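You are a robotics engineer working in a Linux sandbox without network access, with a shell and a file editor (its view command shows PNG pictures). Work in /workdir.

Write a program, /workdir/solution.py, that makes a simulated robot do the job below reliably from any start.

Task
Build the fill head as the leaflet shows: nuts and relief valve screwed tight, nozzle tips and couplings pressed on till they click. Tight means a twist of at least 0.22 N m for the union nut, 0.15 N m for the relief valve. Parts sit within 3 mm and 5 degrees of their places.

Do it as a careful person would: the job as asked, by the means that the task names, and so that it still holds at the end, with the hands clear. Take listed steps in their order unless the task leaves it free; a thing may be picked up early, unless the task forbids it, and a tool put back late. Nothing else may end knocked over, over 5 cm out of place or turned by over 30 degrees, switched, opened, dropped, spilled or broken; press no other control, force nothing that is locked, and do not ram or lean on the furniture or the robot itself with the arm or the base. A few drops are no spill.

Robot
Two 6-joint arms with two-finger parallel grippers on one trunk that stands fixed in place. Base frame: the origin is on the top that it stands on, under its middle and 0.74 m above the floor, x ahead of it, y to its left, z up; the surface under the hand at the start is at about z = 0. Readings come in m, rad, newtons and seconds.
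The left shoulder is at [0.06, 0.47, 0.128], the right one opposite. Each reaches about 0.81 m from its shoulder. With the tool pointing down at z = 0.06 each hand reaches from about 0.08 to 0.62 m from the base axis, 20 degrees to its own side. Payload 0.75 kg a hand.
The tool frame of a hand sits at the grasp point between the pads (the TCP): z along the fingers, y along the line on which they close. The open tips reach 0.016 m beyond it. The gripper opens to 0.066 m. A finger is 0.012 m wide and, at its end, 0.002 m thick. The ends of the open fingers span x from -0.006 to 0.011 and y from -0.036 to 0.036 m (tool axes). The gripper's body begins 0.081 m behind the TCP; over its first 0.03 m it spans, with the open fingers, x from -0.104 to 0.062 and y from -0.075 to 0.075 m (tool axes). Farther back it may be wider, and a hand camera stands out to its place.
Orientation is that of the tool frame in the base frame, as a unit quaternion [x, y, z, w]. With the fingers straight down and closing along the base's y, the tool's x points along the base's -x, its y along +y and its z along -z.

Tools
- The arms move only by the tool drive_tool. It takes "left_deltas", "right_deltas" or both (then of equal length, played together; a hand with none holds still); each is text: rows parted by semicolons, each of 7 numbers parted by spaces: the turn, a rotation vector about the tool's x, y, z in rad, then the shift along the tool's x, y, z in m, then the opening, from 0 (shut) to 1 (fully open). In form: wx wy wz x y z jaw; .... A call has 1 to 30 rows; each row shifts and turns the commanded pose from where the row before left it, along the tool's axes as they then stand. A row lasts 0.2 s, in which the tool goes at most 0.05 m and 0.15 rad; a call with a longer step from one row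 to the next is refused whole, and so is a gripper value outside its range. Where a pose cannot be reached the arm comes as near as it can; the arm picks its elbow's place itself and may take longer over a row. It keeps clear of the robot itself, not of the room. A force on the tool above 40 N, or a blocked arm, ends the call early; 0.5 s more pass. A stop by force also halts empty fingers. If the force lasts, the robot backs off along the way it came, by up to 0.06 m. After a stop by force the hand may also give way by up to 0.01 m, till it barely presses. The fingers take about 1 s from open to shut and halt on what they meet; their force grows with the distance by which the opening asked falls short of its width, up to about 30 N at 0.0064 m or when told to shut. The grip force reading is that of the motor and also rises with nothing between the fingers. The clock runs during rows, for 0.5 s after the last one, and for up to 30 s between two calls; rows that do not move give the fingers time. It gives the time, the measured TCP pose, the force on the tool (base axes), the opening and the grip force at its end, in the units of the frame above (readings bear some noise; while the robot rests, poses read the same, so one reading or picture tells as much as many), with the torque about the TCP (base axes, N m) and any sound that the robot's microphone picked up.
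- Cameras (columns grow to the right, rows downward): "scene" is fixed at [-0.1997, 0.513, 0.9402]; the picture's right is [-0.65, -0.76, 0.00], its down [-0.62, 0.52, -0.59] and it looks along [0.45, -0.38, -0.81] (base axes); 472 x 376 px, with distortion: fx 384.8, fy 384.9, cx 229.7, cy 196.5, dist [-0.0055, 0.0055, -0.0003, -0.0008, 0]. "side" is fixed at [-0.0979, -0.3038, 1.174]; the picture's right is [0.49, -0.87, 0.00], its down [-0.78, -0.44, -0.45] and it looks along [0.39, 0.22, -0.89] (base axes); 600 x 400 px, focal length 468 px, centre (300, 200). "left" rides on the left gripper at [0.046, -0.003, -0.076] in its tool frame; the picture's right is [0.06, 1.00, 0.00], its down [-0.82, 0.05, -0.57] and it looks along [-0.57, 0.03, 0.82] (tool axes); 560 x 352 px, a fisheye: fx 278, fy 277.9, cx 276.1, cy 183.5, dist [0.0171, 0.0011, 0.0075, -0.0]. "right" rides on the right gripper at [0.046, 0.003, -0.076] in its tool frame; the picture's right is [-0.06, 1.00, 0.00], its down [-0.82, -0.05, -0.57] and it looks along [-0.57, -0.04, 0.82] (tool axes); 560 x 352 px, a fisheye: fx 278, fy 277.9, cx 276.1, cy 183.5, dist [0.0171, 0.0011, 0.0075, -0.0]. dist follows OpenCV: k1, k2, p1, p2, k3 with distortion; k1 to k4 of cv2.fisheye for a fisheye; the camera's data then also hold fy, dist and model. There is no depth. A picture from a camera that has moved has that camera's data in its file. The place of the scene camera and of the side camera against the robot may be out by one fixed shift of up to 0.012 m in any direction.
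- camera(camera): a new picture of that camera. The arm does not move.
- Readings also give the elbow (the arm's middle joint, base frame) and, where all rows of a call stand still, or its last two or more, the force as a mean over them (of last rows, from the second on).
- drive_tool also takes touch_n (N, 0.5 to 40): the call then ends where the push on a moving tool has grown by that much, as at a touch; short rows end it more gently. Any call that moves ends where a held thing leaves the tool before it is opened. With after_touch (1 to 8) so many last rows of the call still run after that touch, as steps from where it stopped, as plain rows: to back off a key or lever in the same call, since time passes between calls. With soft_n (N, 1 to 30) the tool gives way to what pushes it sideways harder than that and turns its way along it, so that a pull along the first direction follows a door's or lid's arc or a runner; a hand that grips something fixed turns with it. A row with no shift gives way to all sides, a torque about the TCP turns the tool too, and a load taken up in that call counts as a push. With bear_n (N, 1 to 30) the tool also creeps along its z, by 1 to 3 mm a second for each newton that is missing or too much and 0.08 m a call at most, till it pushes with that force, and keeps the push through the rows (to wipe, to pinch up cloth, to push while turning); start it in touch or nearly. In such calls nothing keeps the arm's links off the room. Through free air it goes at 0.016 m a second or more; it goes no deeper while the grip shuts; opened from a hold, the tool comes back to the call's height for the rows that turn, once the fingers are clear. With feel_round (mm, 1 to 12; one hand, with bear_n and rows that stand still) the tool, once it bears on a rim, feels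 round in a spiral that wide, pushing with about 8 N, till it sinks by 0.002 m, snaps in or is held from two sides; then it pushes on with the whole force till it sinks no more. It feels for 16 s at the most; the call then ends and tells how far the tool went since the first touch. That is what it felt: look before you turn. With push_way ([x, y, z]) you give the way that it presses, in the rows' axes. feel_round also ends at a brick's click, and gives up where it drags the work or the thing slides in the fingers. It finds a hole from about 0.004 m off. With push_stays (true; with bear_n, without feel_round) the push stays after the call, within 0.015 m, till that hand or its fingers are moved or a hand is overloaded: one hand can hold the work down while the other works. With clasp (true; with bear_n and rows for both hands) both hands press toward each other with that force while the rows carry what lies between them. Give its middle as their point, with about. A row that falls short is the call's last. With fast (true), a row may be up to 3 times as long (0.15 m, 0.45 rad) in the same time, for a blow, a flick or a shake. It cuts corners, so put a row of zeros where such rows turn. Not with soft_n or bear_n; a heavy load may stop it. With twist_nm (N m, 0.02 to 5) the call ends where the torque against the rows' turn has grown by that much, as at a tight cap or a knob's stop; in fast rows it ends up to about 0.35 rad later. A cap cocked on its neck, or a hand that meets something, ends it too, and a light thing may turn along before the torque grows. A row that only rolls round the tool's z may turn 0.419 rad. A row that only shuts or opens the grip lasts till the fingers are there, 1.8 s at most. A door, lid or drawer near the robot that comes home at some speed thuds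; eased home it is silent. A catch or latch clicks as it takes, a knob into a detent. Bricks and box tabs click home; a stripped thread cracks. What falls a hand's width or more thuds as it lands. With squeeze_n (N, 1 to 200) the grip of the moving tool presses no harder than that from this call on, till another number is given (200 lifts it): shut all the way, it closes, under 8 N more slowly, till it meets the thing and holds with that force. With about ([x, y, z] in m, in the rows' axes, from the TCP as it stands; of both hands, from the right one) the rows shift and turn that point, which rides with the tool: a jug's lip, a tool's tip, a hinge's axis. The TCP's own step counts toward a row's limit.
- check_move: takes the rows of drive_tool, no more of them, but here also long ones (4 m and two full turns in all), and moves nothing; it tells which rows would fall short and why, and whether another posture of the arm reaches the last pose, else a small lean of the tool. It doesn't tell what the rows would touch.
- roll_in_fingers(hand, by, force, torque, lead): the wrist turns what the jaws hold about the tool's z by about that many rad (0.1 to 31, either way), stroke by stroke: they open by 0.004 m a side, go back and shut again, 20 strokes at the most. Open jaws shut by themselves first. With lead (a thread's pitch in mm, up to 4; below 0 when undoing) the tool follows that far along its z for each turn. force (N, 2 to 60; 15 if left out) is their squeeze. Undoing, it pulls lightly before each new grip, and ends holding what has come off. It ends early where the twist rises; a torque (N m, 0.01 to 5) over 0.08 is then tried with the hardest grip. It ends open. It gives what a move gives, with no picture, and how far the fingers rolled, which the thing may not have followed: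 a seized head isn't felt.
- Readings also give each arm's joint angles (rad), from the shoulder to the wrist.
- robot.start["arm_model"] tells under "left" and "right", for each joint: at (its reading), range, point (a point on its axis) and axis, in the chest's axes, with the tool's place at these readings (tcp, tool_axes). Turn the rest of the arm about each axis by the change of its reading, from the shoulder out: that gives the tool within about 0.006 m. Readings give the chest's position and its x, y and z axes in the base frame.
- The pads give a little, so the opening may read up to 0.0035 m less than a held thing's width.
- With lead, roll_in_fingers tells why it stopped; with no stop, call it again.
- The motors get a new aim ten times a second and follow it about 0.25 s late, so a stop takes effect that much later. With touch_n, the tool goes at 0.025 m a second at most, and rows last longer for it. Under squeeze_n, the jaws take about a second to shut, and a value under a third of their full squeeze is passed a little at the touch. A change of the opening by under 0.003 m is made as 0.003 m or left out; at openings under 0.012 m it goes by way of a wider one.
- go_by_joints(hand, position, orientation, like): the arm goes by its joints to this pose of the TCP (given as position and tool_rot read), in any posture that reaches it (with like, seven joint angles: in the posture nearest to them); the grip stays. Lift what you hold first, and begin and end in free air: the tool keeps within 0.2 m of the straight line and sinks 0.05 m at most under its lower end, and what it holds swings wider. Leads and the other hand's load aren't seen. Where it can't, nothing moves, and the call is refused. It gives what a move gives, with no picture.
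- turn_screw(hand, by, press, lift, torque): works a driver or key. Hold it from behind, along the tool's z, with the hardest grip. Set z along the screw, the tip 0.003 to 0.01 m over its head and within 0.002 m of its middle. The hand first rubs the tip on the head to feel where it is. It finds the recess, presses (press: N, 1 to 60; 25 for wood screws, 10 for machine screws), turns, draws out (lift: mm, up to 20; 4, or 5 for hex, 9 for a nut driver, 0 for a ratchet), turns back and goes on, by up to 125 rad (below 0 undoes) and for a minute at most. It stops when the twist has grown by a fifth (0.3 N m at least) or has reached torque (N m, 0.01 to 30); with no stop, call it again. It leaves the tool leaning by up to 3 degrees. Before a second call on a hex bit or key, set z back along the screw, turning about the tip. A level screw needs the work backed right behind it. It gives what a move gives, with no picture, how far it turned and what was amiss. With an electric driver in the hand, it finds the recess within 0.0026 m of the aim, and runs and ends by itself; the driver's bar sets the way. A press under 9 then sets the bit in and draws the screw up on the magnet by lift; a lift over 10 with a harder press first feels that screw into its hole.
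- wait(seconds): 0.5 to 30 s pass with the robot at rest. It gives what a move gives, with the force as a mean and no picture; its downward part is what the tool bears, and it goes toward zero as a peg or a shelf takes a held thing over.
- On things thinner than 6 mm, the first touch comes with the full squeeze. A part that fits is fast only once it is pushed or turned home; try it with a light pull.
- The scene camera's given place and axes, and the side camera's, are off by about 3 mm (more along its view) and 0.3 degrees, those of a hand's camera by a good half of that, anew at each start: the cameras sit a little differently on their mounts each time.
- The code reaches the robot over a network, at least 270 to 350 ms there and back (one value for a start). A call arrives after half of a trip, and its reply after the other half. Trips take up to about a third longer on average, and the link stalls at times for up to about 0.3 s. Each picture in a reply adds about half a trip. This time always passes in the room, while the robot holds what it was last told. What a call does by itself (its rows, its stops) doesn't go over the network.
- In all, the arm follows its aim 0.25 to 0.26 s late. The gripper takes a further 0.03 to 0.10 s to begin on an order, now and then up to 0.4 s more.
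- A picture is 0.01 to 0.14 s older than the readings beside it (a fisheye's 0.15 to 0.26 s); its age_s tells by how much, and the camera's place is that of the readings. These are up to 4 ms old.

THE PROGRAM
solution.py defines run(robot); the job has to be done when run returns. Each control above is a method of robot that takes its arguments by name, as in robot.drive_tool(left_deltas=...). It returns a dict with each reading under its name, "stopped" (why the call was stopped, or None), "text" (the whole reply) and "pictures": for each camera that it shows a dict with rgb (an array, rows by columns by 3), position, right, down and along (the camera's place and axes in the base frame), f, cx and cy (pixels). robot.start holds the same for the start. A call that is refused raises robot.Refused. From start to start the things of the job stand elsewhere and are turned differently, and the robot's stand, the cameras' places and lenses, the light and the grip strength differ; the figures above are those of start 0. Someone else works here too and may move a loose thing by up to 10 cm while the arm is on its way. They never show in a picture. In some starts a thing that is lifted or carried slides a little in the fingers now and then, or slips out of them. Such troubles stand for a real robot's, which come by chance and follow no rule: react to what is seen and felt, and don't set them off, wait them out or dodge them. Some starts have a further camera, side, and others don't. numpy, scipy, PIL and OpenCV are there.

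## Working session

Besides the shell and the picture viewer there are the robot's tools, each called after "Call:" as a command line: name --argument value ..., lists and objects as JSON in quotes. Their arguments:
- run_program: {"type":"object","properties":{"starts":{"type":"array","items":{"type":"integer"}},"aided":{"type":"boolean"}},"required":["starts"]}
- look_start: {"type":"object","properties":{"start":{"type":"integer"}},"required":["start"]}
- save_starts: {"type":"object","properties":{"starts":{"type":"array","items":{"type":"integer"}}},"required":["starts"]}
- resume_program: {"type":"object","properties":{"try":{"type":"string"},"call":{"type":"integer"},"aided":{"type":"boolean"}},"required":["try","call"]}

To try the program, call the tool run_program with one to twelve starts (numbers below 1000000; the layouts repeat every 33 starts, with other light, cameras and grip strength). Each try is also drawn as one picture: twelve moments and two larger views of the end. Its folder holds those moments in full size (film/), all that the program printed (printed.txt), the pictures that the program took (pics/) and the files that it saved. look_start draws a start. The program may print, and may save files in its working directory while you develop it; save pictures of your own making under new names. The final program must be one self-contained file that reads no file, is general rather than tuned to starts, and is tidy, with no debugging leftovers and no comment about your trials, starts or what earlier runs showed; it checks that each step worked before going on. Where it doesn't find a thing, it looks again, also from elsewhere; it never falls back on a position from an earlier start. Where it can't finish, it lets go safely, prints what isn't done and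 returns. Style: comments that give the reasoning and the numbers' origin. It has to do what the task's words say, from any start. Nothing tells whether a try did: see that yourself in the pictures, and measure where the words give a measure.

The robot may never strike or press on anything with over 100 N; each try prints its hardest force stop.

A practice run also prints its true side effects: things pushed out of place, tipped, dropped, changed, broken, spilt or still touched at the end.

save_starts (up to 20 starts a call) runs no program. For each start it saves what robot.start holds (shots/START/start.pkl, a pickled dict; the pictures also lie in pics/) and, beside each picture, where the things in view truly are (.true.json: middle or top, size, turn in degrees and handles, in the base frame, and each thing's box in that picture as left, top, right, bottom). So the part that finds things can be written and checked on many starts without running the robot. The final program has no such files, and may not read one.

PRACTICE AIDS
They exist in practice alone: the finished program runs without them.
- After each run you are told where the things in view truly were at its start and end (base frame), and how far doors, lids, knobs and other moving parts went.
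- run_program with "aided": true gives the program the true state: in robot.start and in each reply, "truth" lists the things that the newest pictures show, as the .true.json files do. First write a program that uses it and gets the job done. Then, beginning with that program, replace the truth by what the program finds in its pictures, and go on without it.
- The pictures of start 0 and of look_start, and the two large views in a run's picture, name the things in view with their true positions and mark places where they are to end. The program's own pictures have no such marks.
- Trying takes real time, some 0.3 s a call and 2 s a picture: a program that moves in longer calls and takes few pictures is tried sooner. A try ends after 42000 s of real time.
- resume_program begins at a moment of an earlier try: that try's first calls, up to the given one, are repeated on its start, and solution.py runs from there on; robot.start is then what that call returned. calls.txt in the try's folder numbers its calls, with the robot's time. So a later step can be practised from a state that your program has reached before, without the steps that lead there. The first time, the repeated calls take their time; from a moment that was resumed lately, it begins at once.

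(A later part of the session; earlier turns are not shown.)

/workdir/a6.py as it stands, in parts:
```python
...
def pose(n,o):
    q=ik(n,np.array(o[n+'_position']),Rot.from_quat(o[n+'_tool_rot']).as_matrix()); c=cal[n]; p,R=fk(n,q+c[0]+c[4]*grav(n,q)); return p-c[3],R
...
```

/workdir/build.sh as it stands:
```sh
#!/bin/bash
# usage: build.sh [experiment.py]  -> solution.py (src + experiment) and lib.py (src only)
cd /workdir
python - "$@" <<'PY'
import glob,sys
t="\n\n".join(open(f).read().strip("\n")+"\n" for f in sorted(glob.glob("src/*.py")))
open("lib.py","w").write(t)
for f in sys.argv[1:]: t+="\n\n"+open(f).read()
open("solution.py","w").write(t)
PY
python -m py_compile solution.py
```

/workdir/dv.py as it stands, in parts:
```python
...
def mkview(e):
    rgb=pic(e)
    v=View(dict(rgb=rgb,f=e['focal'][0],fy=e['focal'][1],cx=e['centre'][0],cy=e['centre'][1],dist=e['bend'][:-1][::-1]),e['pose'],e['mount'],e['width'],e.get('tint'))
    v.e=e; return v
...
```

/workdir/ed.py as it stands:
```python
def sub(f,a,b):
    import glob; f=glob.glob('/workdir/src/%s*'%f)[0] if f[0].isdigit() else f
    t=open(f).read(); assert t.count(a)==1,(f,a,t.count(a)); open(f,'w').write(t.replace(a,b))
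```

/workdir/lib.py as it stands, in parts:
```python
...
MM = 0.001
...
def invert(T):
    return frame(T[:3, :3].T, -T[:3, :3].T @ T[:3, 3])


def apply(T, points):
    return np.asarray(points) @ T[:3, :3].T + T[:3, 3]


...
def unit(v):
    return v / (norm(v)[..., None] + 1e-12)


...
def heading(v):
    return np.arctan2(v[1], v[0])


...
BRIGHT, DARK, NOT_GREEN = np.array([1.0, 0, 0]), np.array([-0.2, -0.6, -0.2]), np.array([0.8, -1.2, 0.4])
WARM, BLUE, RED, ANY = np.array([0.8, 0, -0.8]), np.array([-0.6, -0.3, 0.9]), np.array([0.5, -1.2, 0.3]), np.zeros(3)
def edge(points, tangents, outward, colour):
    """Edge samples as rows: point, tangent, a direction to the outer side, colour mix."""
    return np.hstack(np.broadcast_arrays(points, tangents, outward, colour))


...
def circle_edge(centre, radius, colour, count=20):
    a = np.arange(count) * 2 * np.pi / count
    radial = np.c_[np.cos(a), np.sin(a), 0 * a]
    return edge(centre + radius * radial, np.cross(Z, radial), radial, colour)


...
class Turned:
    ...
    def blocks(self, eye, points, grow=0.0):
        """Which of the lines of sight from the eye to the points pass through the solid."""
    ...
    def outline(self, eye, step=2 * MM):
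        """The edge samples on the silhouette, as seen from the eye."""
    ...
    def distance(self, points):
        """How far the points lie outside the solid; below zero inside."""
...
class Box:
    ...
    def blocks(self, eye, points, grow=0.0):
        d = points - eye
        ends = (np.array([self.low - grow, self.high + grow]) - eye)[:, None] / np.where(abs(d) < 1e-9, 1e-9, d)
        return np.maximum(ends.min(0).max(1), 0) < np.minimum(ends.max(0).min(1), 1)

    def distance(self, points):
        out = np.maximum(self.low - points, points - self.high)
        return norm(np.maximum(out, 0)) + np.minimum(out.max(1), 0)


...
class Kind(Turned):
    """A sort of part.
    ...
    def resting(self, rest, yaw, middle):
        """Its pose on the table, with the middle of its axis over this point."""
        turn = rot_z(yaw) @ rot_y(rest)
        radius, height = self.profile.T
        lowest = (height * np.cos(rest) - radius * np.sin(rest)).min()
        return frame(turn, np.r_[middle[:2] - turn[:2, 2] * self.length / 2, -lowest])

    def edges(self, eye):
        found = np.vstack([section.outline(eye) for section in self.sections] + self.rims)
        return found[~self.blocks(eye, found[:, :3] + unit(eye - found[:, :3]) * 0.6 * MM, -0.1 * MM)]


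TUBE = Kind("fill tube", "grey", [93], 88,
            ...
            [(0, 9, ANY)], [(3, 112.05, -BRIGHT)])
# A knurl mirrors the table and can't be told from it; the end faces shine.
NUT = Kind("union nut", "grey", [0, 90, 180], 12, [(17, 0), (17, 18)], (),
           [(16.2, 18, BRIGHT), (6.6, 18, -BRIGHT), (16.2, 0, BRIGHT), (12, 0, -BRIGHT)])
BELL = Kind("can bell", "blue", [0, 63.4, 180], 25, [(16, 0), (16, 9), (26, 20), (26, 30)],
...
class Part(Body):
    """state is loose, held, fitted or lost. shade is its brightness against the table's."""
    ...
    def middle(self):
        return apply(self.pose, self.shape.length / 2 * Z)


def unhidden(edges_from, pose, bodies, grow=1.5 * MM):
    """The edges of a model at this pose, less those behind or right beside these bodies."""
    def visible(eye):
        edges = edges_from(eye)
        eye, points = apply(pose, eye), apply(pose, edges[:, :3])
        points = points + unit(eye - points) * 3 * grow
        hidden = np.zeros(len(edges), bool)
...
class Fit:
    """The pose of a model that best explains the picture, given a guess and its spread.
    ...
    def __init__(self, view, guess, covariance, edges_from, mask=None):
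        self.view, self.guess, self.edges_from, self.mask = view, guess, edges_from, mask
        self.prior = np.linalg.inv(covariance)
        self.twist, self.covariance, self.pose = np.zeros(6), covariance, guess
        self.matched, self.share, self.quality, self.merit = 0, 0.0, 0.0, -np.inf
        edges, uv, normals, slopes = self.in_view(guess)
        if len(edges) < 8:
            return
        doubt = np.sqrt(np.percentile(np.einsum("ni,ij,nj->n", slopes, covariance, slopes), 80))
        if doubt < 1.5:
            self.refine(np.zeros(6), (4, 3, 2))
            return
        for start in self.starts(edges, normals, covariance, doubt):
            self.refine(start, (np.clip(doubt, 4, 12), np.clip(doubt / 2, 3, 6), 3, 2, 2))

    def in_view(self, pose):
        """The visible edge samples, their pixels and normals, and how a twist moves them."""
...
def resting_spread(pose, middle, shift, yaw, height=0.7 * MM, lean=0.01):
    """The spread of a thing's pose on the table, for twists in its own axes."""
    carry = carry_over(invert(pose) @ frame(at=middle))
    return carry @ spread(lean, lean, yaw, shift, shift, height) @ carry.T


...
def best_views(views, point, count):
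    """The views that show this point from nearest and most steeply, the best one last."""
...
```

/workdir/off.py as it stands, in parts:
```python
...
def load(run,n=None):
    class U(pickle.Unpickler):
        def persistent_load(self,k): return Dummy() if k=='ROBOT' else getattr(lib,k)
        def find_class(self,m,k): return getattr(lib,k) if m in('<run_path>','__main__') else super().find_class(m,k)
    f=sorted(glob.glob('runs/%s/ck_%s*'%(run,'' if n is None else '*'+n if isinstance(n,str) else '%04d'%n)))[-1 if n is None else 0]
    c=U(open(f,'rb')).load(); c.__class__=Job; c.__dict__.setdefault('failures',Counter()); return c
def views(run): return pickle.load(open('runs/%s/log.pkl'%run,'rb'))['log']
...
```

View /workdir/v/m.png

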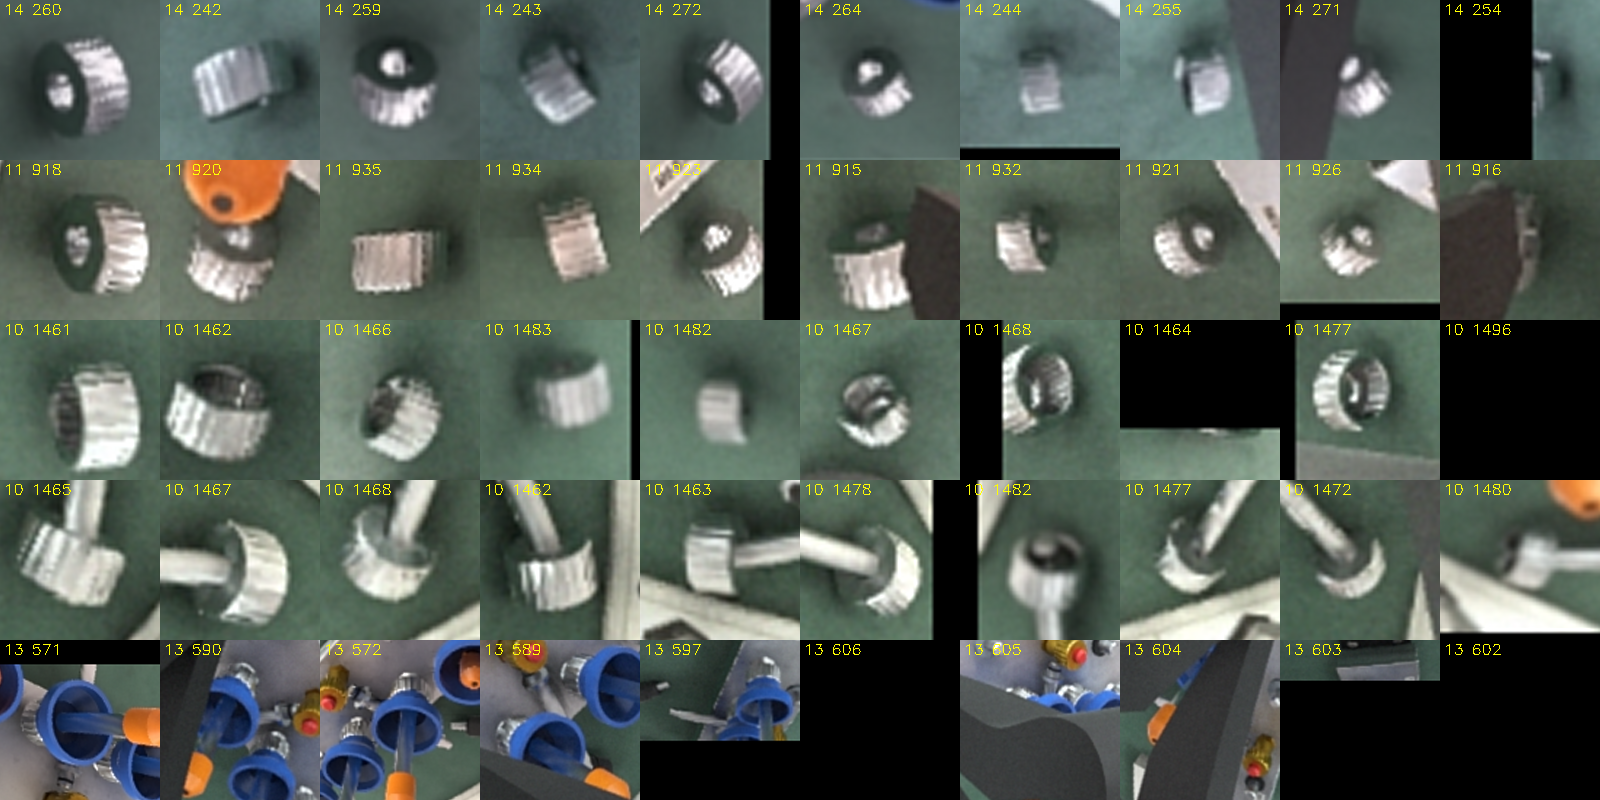

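```bash
cd /workdir; python - <<'E'
from ed import sub
sub('25','''    def edges(self, eye):
        found = np.vstack([section.outline(eye) for section in self.sections] + self.rims)
        return found[~self.blocks(eye, found[:, :3] + unit(eye - found[:, :3]) * 0.6 * MM, -0.1 * MM)]

''','''    def marks(self, eye, lying):
        return [section.outline(eye) for section in self.sections] + self.rims

    def edges(self, eye, lying=False):
        found = np.vstack(self.marks(eye, lying))
        return found[~self.blocks(eye, found[:, :3] + unit(eye - found[:, :3]) * 0.6 * MM, -0.1 * MM)]


class Knurled(Kind):
    """Bare steel shines where it faces up; its upright faces mirror the table and can't be told from it."""

    def marks(self, eye, lying):
        if not lying and abs(unit(eye - self.length / 2 * Z)[2]) > 0.2:
            return self.rims
        found = [np.c_[rim[:, :9], 0 * rim[:, 9:]] for rim in self.rims[1::2] if abs(unit(eye - rim[0, :3])[2]) > 0.2]
        for z, outward in ((0, -Z), (self.length, Z)):
            ring = circle_edge(z * Z, self.radius - 0.4 * MM, ANY, 40)
            ring = ring[(ring[:, 6:9] * unit(eye - ring[:, :3])).sum(1) > 0.3]
            found.append(edge(ring[:, :3], ring[:, 3:6], outward, BRIGHT))
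        flanks = self.outline(eye)
        return found + [flanks[abs(flanks[:, 5]) > 0.9]]

''')
sub('25','''# A knurl mirrors the table and can't be told from it; the end faces shine.
NUT = Kind("union nut", "grey", [0, 90, 180], 12, [(17, 0), (17, 18)], (),
           [(16.2''','''NUT = Knurled("union nut", "grey", [0, 90, 180], 12, [(17, 0), (17, 18)], (),
              [(16.2''')
sub('25','''        return apply(self.pose, self.shape.length / 2 * Z)
''','''        return apply(self.pose, self.shape.length / 2 * Z)

    def edges(self, eye):
        return self.shape.edges(eye, abs(self.pose[2, 2]) < 0.8)

    def propped(self):
        """Whether it leans on something, so that its tilt and height are not known beforehand."""
        return abs(self.shape.rests - np.arccos(self.pose[2, 2].clip(-1, 1))).min() > 0.07 and self.pose[2, 2] < 0.99
''')
sub('30','''        self.matched, self.share, self.quality, self.merit = 0, 0.0, 0.0, -np.inf
        edges, uv, normals, slopes = self.in_view(guess)
        if len(edges) < 8:
''','''        self.matched, self.share, self.quality, self.merit = 0, 0.0, 0.0, -np.inf
        edges, uv, normals, slopes = self.in_view(guess)
        self.count = len(edges)
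        if len(edges) < 8:
''')
E
cat > t26.py <<'E'
# lying nut: clarity of the hypotheses
from off import *
def clar(body,views,others,n,shift=2.5*MM):
    yaw=.15; tot=cnt=0; out=[]
    for view in best_views(views,body.middle(),n):
        near=[b for b in others if b.distance(body.middle()[None])[0]<.12]
        fit=Fit(view,invert(view.pose)@body.pose,resting_spread(body.pose,body.middle(),shift,yaw),unhidden(body.edges,body.pose,near))
        tot+=fit.quality*fit.count; cnt+=fit.count
        if fit.share>.5 and fit.matched>=10: body.pose,shift,yaw=view.pose@fit.pose,min(shift,1.5*MM),min(yaw,.06)
    return tot/(cnt+10)
for run,ends,p in (('042_start14',[187,273],[(180,7),(182,-6)]),('042_start11',[841,878,914,950],[(196,76)]*4),('042_start10',[1424,1460,1496,1370],[(121,42)]*4)):
    L=views(run); c=load(run,'dropped')
    for e,xy in zip(ends,p):
        V=[mkview(L[i]) for i in range(e-35,e+1)]; res=[]
        for rest,yaw in [(0,0),(np.pi,0)]+[(np.pi/2,y) for y in np.arange(12)*np.pi/6]:
            b=Part(NUT,NUT.resting(rest,yaw,np.array(xy)*1e-3)); v=clar(b,V,c.plate,int(sys.argv[1])); res.append((v,np.degrees(rest),np.degrees(heading(b.pose[:3,2]))))
        print(run,e,' '.join('%.2f@%d/%d'%r for r in sorted(res)[::-1][:6]),'|',' '.join('%.2f'%r[0] for r in res[:2]))
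E
./build.sh; python t26.py 4; python t26.py 6
```

```text
042_start14 187 0.65@90/-60 0.65@90/-61 0.64@90/-61 0.48@90/115 0.47@90/115 0.47@90/116 | 0.36 0.33
042_start14 273 0.65@90/-30 0.65@90/-30 0.65@90/-30 0.47@90/147 0.45@90/155 0.45@90/155 | 0.37 0.37
042_start11 841 0.64@90/16 0.64@90/16 0.64@90/16 0.48@90/-163 0.47@90/-163 0.39@90/119 | 0.35 0.31
042_start11 878 0.71@90/19 0.71@90/18 0.62@90/19 0.52@90/-162 0.52@90/-162 0.52@90/-162 | 0.41 0.37
042_start11 914 0.72@90/-160 0.72@90/19 0.72@90/19 0.71@90/19 0.71@90/-160 0.71@90/-160 | 0.28 0.27
042_start11 950 0.70@90/20 0.70@90/20 0.70@90/20 0.63@90/20 0.55@90/-158 0.51@90/-159 | 0.40 0.30
042_start10 1424 0.65@90/59 0.63@90/59 0.61@90/-124 0.61@90/-124 0.43@90/137 0.43@90/12 | 0.24 0.30
042_start10 1460 0.60@90/60 0.60@90/60 0.59@90/60 0.59@90/-119 0.58@90/-119 0.58@90/-119 | 0.25 0.30
042_start10 1496 0.64@90/58 0.62@90/58 0.62@90/58 0.59@90/-121 0.57@90/-121 0.42@90/-113 | 0.37 0.34
042_start10 1370 0.65@90/59 0.65@90/59 0.65@90/59 0.65@90/-120 0.64@90/-120 0.64@90/-120 | 0.44 0.32
042_start14 187 0.65@90/-61 0.65@90/-61 0.58@90/-61 0.50@90/119 0.47@90/119 0.47@90/119 | 0.35 0.33
042_start14 273 0.67@90/-30 0.67@90/-30 0.67@90/-30 0.64@90/-30 0.44@90/155 0.41@90/-119 | 0.37 0.36
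042_start11 841 0.67@90/16 0.67@90/16 0.61@90/16 0.52@90/-163 0.50@90/-163 0.48@90/-163 | 0.33 0.30
042_start11 878 0.72@90/19 0.72@90/19 0.67@90/19 0.67@90/19 0.52@90/-161 0.50@90/-162 | 0.27 0.36
042_start11 914 0.71@90/19 0.71@90/19 0.71@90/19 0.64@90/-160 0.62@90/-160 0.61@90/19 | 0.33 0.28
042_start11 950 0.72@90/20 0.72@90/20 0.72@90/20 0.60@90/21 0.53@90/-159 0.53@90/-159 | 0.37 0.32
042_start10 1424 0.62@90/59 0.61@90/59 0.61@90/59 0.58@90/-125 0.57@90/-125 0.57@90/-125 | 0.27 0.29
042_start10 1460 0.57@90/-119 0.56@90/-119 0.55@90/59 0.54@90/-119 0.44@90/-86 0.43@90/144 | 0.26 0.34
042_start10 1496 0.62@90/58 0.61@90/58 0.61@90/58 0.58@90/-121 0.55@90/-122 0.45@90/-104 | 0.37 0.33
042_start10 1370 0.65@90/59 0.65@90/59 0.62@90/-120 0.62@90/-120 0.57@90/-120 0.56@90/58 | 0.42 0.32
```

```bash
cd /workdir; ls; wc -l src/*.py; df -h /workdir | tail -1
```

```text
D.pkl
__pycache__
a1.py
a10.py
a11.py
a12.py
a2.py
a3.py
a4.py
a5.py
a6.py
a7.py
a8.py
a9.py
base0.py
build.sh
bv.py
dev.py
dv.py
ed.py
ev.sh
fake.py
fitshape.py
fr.py
kin0.py
lib.py
off.py
old_press.py
ov.py
pics
pl.py
poses.pkl
pu.py
runs
seg.sh
shots
sk.py
solution.py
src
st.py
start0
sv.py
sw.py
t1.py
t10.py
t11.py
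t12.py
t13.py
t14.py
t2.py
t20.py
t21.py
t22.py
t23.py
t24.py
t25.py
t26.py
t3.py
t4.py
t5.py
t6.py
t7.py
t8.py
t9.py
tt.sh
util.py
v
x_base.py
x_close.py
x_dev.py
x_drop.py
x_e.py
x_h.py
x_survey.py
    94 src/10_geometry.py
   127 src/20_shapes.py
   186 src/25_things.py
   208 src/30_camera.py
   133 src/35_plan.py
   291 src/40_arm.py
    94 src/45_space.py
   216 src/50_cell.py
   138 src/55_grasps.py
    77 src/58_ways.py
   173 src/60_hands.py
   152 src/65_fitting.py
   108 src/70_job.py
  1997 total
/dev/vda        252G  4.2G   78G   6% /
```

```bash
cd /workdir; cat src/10_geometry.py src/20_shapes.py src/25_things.py
```

```text
import re
from collections import Counter, namedtuple
from functools import lru_cache
from itertools import islice, product

import cv2
import numpy as np
from scipy.ndimage import binary_dilation, binary_erosion, label
from scipy.spatial import ConvexHull
from scipy.spatial.transform import Rotation

X, Y, Z = np.eye(3)
MM = 0.001


# --------------------------------------------------------------------------
# Poses: 4 x 4 matrices. A twist is a turn (rad) followed by a shift (m).
# --------------------------------------------------------------------------

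def rot_y(a):
    c, s = np.cos(a), np.sin(a)
    return np.array([[c, 0, s], [0, 1, 0], [-s, 0, c]])


def rot_z(a):
    c, s = np.cos(a), np.sin(a)
    return np.array([[c, -s, 0], [s, c, 0], [0, 0, 1]])


def frame(turn=None, at=(0, 0, 0)):
    T = np.eye(4)
    if turn is not None:
        T[:3, :3] = turn
    T[:3, 3] = at
    return T


def invert(T):
    return frame(T[:3, :3].T, -T[:3, :3].T @ T[:3, 3])


def apply(T, points):
    return np.asarray(points) @ T[:3, :3].T + T[:3, 3]


def shifted(T, by):
    return frame(at=by) @ T


def from_twist(x):
    return frame(cv2.Rodrigues(np.array(x[:3], float))[0], x[3:])


def to_twist(T):
    return np.r_[Rotation.from_matrix(T[:3, :3]).as_rotvec(), T[:3, 3]]


def carry_over(T):
    """The matrix that takes a small twist in T's own axes to one in its parent's."""
    R, (x, y, z) = T[:3, :3], T[:3, 3]
    skew = np.array([[0, -z, y], [z, 0, -x], [-y, x, 0]])
    return np.block([[R, np.zeros((3, 3))], [skew @ R, R]])


def norm(v):
    return np.linalg.norm(v, axis=-1)


def unit(v):
    return v / (norm(v)[..., None] + 1e-12)


def angle_between(a, b):
    return np.arccos(np.clip(unit(a) @ unit(b), -1, 1))


def heading(v):
    return np.arctan2(v[1], v[0])


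def wrap(a):
    return (a + np.pi) % (2 * np.pi) - np.pi


def along(axis, at):
    """A pose at this point with its z along this axis."""
    axis = unit(np.asarray(axis, float))
    return frame(rot_z(heading(axis)) @ rot_y(np.arccos(np.clip(axis[2], -1, 1))), at)


def spread(*sigmas):
    return np.diag(np.square(sigmas))


# --------------------------------------------------------------------------
# Shapes. All sizes are measured from hand camera pictures, in mm.
# --------------------------------------------------------------------------

# An edge shows best in one mix of red, green and blue, higher on its inner side.
# Steel takes the look of what it mirrors, so there any change of colour counts.
BRIGHT, DARK, NOT_GREEN = np.array([1.0, 0, 0]), np.array([-0.2, -0.6, -0.2]), np.array([0.8, -1.2, 0.4])
WARM, BLUE, RED, ANY = np.array([0.8, 0, -0.8]), np.array([-0.6, -0.3, 0.9]), np.array([0.5, -1.2, 0.3]), np.zeros(3)


def edge(points, tangents, outward, colour):
    """Edge samples as rows: point, tangent, a direction to the outer side, colour mix."""
    return np.hstack(np.broadcast_arrays(points, tangents, outward, colour))


def line_edge(a, b, outward, colour, step=4 * MM):
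    a, b = np.asarray(a, float), np.asarray(b, float)
    count = max(2, int(norm(b - a) / step))
    s = (np.arange(count)[:, None] + 0.5) / count
    return edge(a + s * (b - a), unit(b - a), np.asarray(outward, float), colour)


def circle_edge(centre, radius, colour, count=20):
    a = np.arange(count) * 2 * np.pi / count
    radial = np.c_[np.cos(a), np.sin(a), 0 * a]
    return edge(centre + radius * radial, np.cross(Z, radial), radial, colour)


def moved_edges(T, edges):
    R = T[:3, :3].T
    return np.c_[apply(T, edges[:, :3]), edges[:, 3:6] @ R, edges[:, 6:9] @ R, edges[:, 9:]]


class Turned:
    """A solid of revolution about z, from its profile of (radius, height) pairs."""

    def __init__(self, profile, colour=ANY):
        self.profile = np.array(profile, float) * MM
        self.colour = colour
        self.radius = self.profile[:, 0].max()
        self.length = self.profile[-1, 1]
        pairs = np.c_[self.profile[:-1], self.profile[1:]]
        self.cones = pairs[pairs[:, 3] > pairs[:, 1]]
        self.pieces = [np.vstack([circle_edge(z * Z, r, ANY)[:, :3] for r, z in cone.reshape(2, 2)]) for cone in self.cones]
        rings = [a + s * (b - a) for a, b in zip(self.profile, self.profile[1:])
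                 for s in np.linspace(0, 1, 2 + int(norm(b - a) / (8 * MM)))]
        self.skin = np.vstack([circle_edge(z * Z, r, ANY, 8 + int(r / (2 * MM)))[:, :3]
                               for r, z in np.unique(np.round(rings, 5), axis=0)])

    def blocks(self, eye, points, grow=0.0):
        """Which of the lines of sight from the eye to the points pass through the solid."""
        d = (points - eye)[:, None]
        r0, z0, r1, z1 = self.cones.T
        dz = np.where(abs(d[..., 2]) < 1e-9, 1e-9, d[..., 2])
        ends = np.array([z0 - grow - eye[2], z1 + grow - eye[2]])[:, None] / dz
        first, last = np.maximum(ends.min(0), 0), np.minimum(ends.max(0), 1)
        slope = (r1 - r0) / (z1 - z0 + 2 * grow)
        r_eye = r0 + grow + slope * (eye[2] - z0 + grow)
        a = (d[..., :2] ** 2).sum(-1) - (slope * dz) ** 2
        b = d[..., :2] @ eye[:2] - r_eye * slope * dz
        c = eye[:2] @ eye[:2] - r_eye ** 2
        t = np.array([first, last, np.clip(-b / np.maximum(a, 1e-12), first, last)])
        return ((first < last) & ((a * t * t + 2 * b * t + c).min(0) < 0)).any(1)

    def outline(self, eye, step=2 * MM):
        """The edge samples on the silhouette, as seen from the eye."""
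        found = [circle_edge(z * Z, r, self.colour, max(10, int(2 * np.pi * r / step))) for r, z in self.profile]
        for r0, z0, r1, z1 in self.cones:
            cosine = (r0 + (r1 - r0) / (z1 - z0) * (eye[2] - z0)) / (norm(eye[:2]) + 1e-9)
            for side in (-1, 1) if abs(cosine) < 1 else ():
                radial = rot_z(heading(eye) + side * np.arccos(cosine)) @ X
                found.append(line_edge(r0 * radial + z0 * Z, r1 * radial + z1 * Z, radial, self.colour, step))
        found = np.vstack(found)
        sight = found[:, :3] - eye
        normal = unit(np.cross(sight, found[:, 3:6]))
        hit = [self.blocks(eye, eye + 2 * (sight + side * 0.15 * MM * normal)) for side in (1, -1)]
        found[:, 6:9] = np.where(hit[0][:, None], -normal, normal)
        return found[hit[0] != hit[1]]

    def distance(self, points):
        """How far the points lie outside the solid; below zero inside."""
        r0, z0, r1, z1 = self.cones.T
        z = points[:, 2:]
        out = norm(points[:, :2])[:, None] - (r0 + (r1 - r0) * np.clip((z - z0) / (z1 - z0), 0, 1))
        up = np.maximum(z0 - z, z - z1)
        return (np.hypot(np.maximum(out, 0), np.maximum(up, 0)) + np.minimum(np.maximum(out, up), 0)).min(1)


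class Box:
    def __init__(self, low, high):
        self.low, self.high = np.array(low) * MM, np.array(high) * MM
        self.corners = np.array(list(product(*zip(self.low, self.high))))
        self.pieces = [self.corners]
        grid = np.array(list(product(*(np.linspace(a, b, 2 + int((b - a) / (12 * MM)))
                                       for a, b in zip(self.low, self.high)))))
        self.skin = grid[self.distance(grid) > -0.1 * MM]

    def blocks(self, eye, points, grow=0.0):
        d = points - eye
        ends = (np.array([self.low - grow, self.high + grow]) - eye)[:, None] / np.where(abs(d) < 1e-9, 1e-9, d)
        return np.maximum(ends.min(0).max(1), 0) < np.minimum(ends.max(0).min(1), 1)

    def distance(self, points):
        out = np.maximum(self.low - points, points - self.high)
        return norm(np.maximum(out, 0)) + np.minimum(out.max(1), 0)


class Hull:
    """The convex body round some corners."""

    def __init__(self, corners):
        hull = ConvexHull(corners)
        self.corners = corners[hull.vertices]
        self.planes = np.unique(np.round(hull.equations, 5), axis=0)
        self.low, self.high = corners.min(0), corners.max(0)

    def blocks(self, eye, points, grow=0.0):
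        rate, outside = (points - eye) @ self.planes[:, :3].T, self.planes[:, :3] @ eye + self.planes[:, 3] - grow
        crossing = -outside / np.where(abs(rate) < 1e-9, 1e-9, rate)
        return np.where(rate < 0, crossing, 0).max(1, initial=0) < np.where(rate >= 0, crossing, 1).min(1, initial=1)

    def gap(self, columns, far):
        """The least distance from the body of points given as columns, if that is less than far."""
        beyond_box = np.maximum(self.low[:, None] - columns, columns - self.high[:, None]).max(0)
        near = beyond_box < far
        beyond_faces = (self.planes[:, :3] @ columns[:, near] + self.planes[:, 3:]).max(0)
        return np.maximum(beyond_faces, beyond_box[near]).min(initial=far)
# --------------------------------------------------------------------------
# The things of the job. A part's z runs along its axis, from the end that
# goes on first. The manifold's origin is on the table, under its middle.
# --------------------------------------------------------------------------

PLATE_TOP = 43 * MM
PLATE = Box((-50, -150, 15), (50, 150, 43))
BRACKETS = Box((-50, -178, 0), (50, 178, 15))
PORT_PLACES = [np.array([22, y, 43]) * MM for y in (105, 35, -35, -105)]
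BEER_PLACE, STUD_PLACE, GAS_PLACE = (np.array([-29, y, 43]) * MM for y in (70, 0, -70))
PORT = Turned([(12, 0), (12, 14)])
STUD = Turned([(10, 0), (10, 4), (5, 4), (5, 15.5)], WARM)
COLLAR = Turned([(11.3, 0), (11.3, 5)], DARK)
POST = Turned([(11.3, 0), (11.3, 5), (6.5, 5), (6.5, 20.5)])
RACK = Box((-96, -32.5, 0), (96, 32.5, 20.5))
# The leaflet leans back by about 30 degrees on a flat foot; its origin is the middle of its lower edge.
LEAFLET, LEAFLET_FOOT, LEAFLET_LEAN = Box((0, -220, 0), (4, 220, 310)), Box((0, -220, 0), (190, 220, 4)), 0.49
RACK_PLACES = [np.array([x, 0, 10]) * MM for x in (-67.5, -22.5, 22.5, 67.5)]


class Kind(Turned):
    """A sort of part.

    rests are the angles of its axis from upright at which it can lie. waist is the height (mm)
    on its axis at which it is gripped, and shoulder that at which fingertips can press on it.
    What a picture shows of it are the outlines of some sections, (first corner, last corner,
    colour), and some rims, (radius, height, colour).
    """

    def __init__(self, name, hue, rests, waist, profile, sections=(), rims=(), shoulder=0):
        super().__init__(profile)
        self.name, self.hue, self.rests = name, hue, np.radians(rests)
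        self.waist, self.shoulder = waist * MM, shoulder * MM
        self.girth = 2 * np.interp(self.waist, *self.profile.T[::-1])
        self.sections = [Turned(profile[first:last + 1], colour) for first, last, colour in sections]
        self.rims = [circle_edge(z * MM * Z, r * MM, colour, max(12, int(3 * r))) for r, z, colour in rims]

    def resting(self, rest, yaw, middle):
        """Its pose on the table, with the middle of its axis over this point."""
        turn = rot_z(yaw) @ rot_y(rest)
        radius, height = self.profile.T
        lowest = (height * np.cos(rest) - radius * np.sin(rest)).min()
        return frame(turn, np.r_[middle[:2] - turn[:2, 2] * self.length / 2, -lowest])

    def marks(self, eye, lying):
        return [section.outline(eye) for section in self.sections] + self.rims

    def edges(self, eye, lying=False):
        found = np.vstack(self.marks(eye, lying))
        return found[~self.blocks(eye, found[:, :3] + unit(eye - found[:, :3]) * 0.6 * MM, -0.1 * MM)]


class Knurled(Kind):
    """Bare steel shines where it faces up; its upright faces mirror the table and can't be told from it."""

    def marks(self, eye, lying):
        if not lying and abs(unit(eye - self.length / 2 * Z)[2]) > 0.2:
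            return self.rims
        found = [np.c_[rim[:, :9], 0 * rim[:, 9:]] for rim in self.rims[1::2] if abs(unit(eye - rim[0, :3])[2]) > 0.2]
        for z, outward in ((0, -Z), (self.length, Z)):
            ring = circle_edge(z * Z, self.radius - 0.4 * MM, ANY, 40)
            ring = ring[(ring[:, 6:9] * unit(eye - ring[:, :3])).sum(1) > 0.3]
            found.append(edge(ring[:, :3], ring[:, 3:6], outward, BRIGHT))
        flanks = self.outline(eye)
        return found + [flanks[abs(flanks[:, 5]) > 0.9]]


TUBE = Kind("fill tube", "grey", [93], 88,
            [(6, 0), (6, 10), (10.5, 10), (10.5, 12.8), (6, 12.8), (6, 100), (5, 101), (4.5, 101), (4.5, 110.7), (3, 112)],
            [(0, 9, ANY)], [(3, 112.05, -BRIGHT)])
NUT = Knurled("union nut", "grey", [0, 90, 180], 12, [(17, 0), (17, 18)], (),
              [(16.2, 18, BRIGHT), (6.6, 18, -BRIGHT), (16.2, 0, BRIGHT), (12, 0, -BRIGHT)])
BELL = Kind("can bell", "blue", [0, 63.4, 180], 25, [(16, 0), (16, 9), (26, 20), (26, 30)],
            [(0, 3, BLUE)], [(22.7, 30, DARK)])
TIP = Kind("nozzle tip", "orange", [90, 0], 10, [(8.85, 0), (8.85, 17), (3.9, 24)],
           [(0, 2, WARM)], [(2.05, 24, -BRIGHT)], shoulder=21)
VALVE = Kind("relief valve", "brass", [90, 0], 20,
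             [(9.15, 0), (9.15, 14), (13, 14), (13, 27.5), (12, 28.5), (5.9, 28.5), (5.9, 33.3), (4, 35.6)],
             [(0, 1, WARM), (5, 7, RED)], [(12, 28.55, ANY)])
COUPLING = Kind("coupling", "grey", [95, 0], 11,
                [(12.4, 0), (12.4, 16.3), (10.95, 16.3), (10.95, 29.8), (8, 32.8), (4.1, 32.8), (4.1, 44), (3.4, 47.7)],
                [(0, 7, ANY)], [(3.4, 47.7, ANY), (10.95, 29.8, ANY), (7.9, 32.8, ANY)], shoulder=32.8)
KINDS = TUBE, NUT, BELL, TIP, VALVE, COUPLING


class Seat:
    """Where a part belongs: place is that of its foot in the manifold's axes.

    Above that, its foot meets the top of what it goes on at entry, and till it is screwed or
    pressed home it stays at rest. twist (N m) is what makes a screwed part tight.
    """

    def __init__(self, name, kind, base, height, entry, rest=0.0, twist=0.0):
        self.name, self.kind, self.place = name, kind, base + height * MM * Z
        self.entry, self.rest, self.twist = entry * MM, rest * MM, twist
        self.pressed = bool(rest and not twist)
        self.part, self.begun, self.done = None, False, False


def leaflet_steps():
    """The seats in the leaflet's order. The rack stands on the left, so the far port comes first."""
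    ports = list(enumerate(PORT_PLACES, 1))[::-1]
    return [Seat("relief valve", VALVE, STUD_PLACE, 4.3, 11.2, 4.5, 0.15),
            *(Seat(f"fill tube {k}", TUBE, place, 3.5, 10.5) for k, place in ports),
            *(Seat(f"union nut {k}", NUT, place, 5, 111, 6, 0.22) for k, place in ports),
            *(Seat(f"can bell {k}", BELL, place, 23, 92.5) for k, place in ports),
            *(Seat(f"nozzle tip {k}", TIP, place, 105, 10.5, 7) for k, place in ports),
            Seat("grey coupling on GAS", COUPLING, GAS_PLACE, 5, 15.5, 6),
            Seat("black coupling on BEER", COUPLING, BEER_PLACE, 5, 15.5, 6)]


def block_edges(box, eye):
    """The outline of a bright block on the dark table."""
    found = []
    for across, lengthwise in ((X, Y), (Y, X), (-X, Y), (-Y, X)):
        half, out = box.high @ lengthwise * lengthwise, abs(box.high @ across)
        # A side face that shows may look like the top or mirror the table, so either of its
        # edges may be the clear one; seen at a graze the two can't be told apart.
        graze = (eye @ across - out) / eye[2]
        heights = [box.high[2]] if graze < 0.01 else [] if graze < 0.12 else [box.high[2], box.low[2]]
        if box is PLATE and lengthwise is X:
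            heights = [box.high[2]]     # black brackets cover the plate's ends
        for z in heights:
            middle = out * across + z * Z
            found.append(line_edge(middle - half, middle + half, across, BRIGHT, 5 * MM))
    return np.vstack(found)


def manifold_edges(eye):
    """The plate's outline, the ports' dark holes and the black collar, in the manifold's axes."""
    found = [block_edges(PLATE, eye), moved_edges(frame(at=BEER_PLACE), COLLAR.outline(eye - BEER_PLACE, 3 * MM))]
    for place in PORT_PLACES:
        if unit(eye - place)[2] > 0.75:      # from lower down the hole's bright wall fills it
            found.append(circle_edge(place + 13 * MM * Z, 6.25 * MM, DARK, 16))
    return np.vstack(found)


class Body:
    """A shape at a pose in the room."""

    def __init__(self, shape, pose):
        self.shape, self.pose = shape, pose

    def blocks(self, eye, points, grow=0.0):
        back = invert(self.pose)
        return self.shape.blocks(apply(back, eye), apply(back, points), grow)

    def distance(self, points):
        return self.shape.distance(apply(invert(self.pose), points))

    def pieces(self):
        return [apply(self.pose, piece) for piece in self.shape.pieces]

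    def skin(self):
        return apply(self.pose, self.shape.skin)


class Part(Body):
    """state is loose, held, fitted or lost. shade is its brightness against the table's."""

    def __init__(self, kind, pose, state="loose", shade=1.0):
        super().__init__(kind, pose)
        self.state, self.shade = state, shade

    def middle(self):
        return apply(self.pose, self.shape.length / 2 * Z)

    def edges(self, eye):
        return self.shape.edges(eye, abs(self.pose[2, 2]) < 0.8)

    def propped(self):
        """Whether it leans on something, so that its tilt and height are not known beforehand."""
        return abs(self.shape.rests - np.arccos(self.pose[2, 2].clip(-1, 1))).min() > 0.07 and self.pose[2, 2] < 0.99


def unhidden(edges_from, pose, bodies, grow=1.5 * MM):
    """The edges of a model at this pose, less those behind or right beside these bodies."""
    def visible(eye):
        edges = edges_from(eye)
        eye, points = apply(pose, eye), apply(pose, edges[:, :3])
        points = points + unit(eye - points) * 3 * grow
        hidden = np.zeros(len(edges), bool)
        for body in bodies:
            hidden |= body.blocks(eye, points, grow)
        return edges[~hidden]
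    return visible
```

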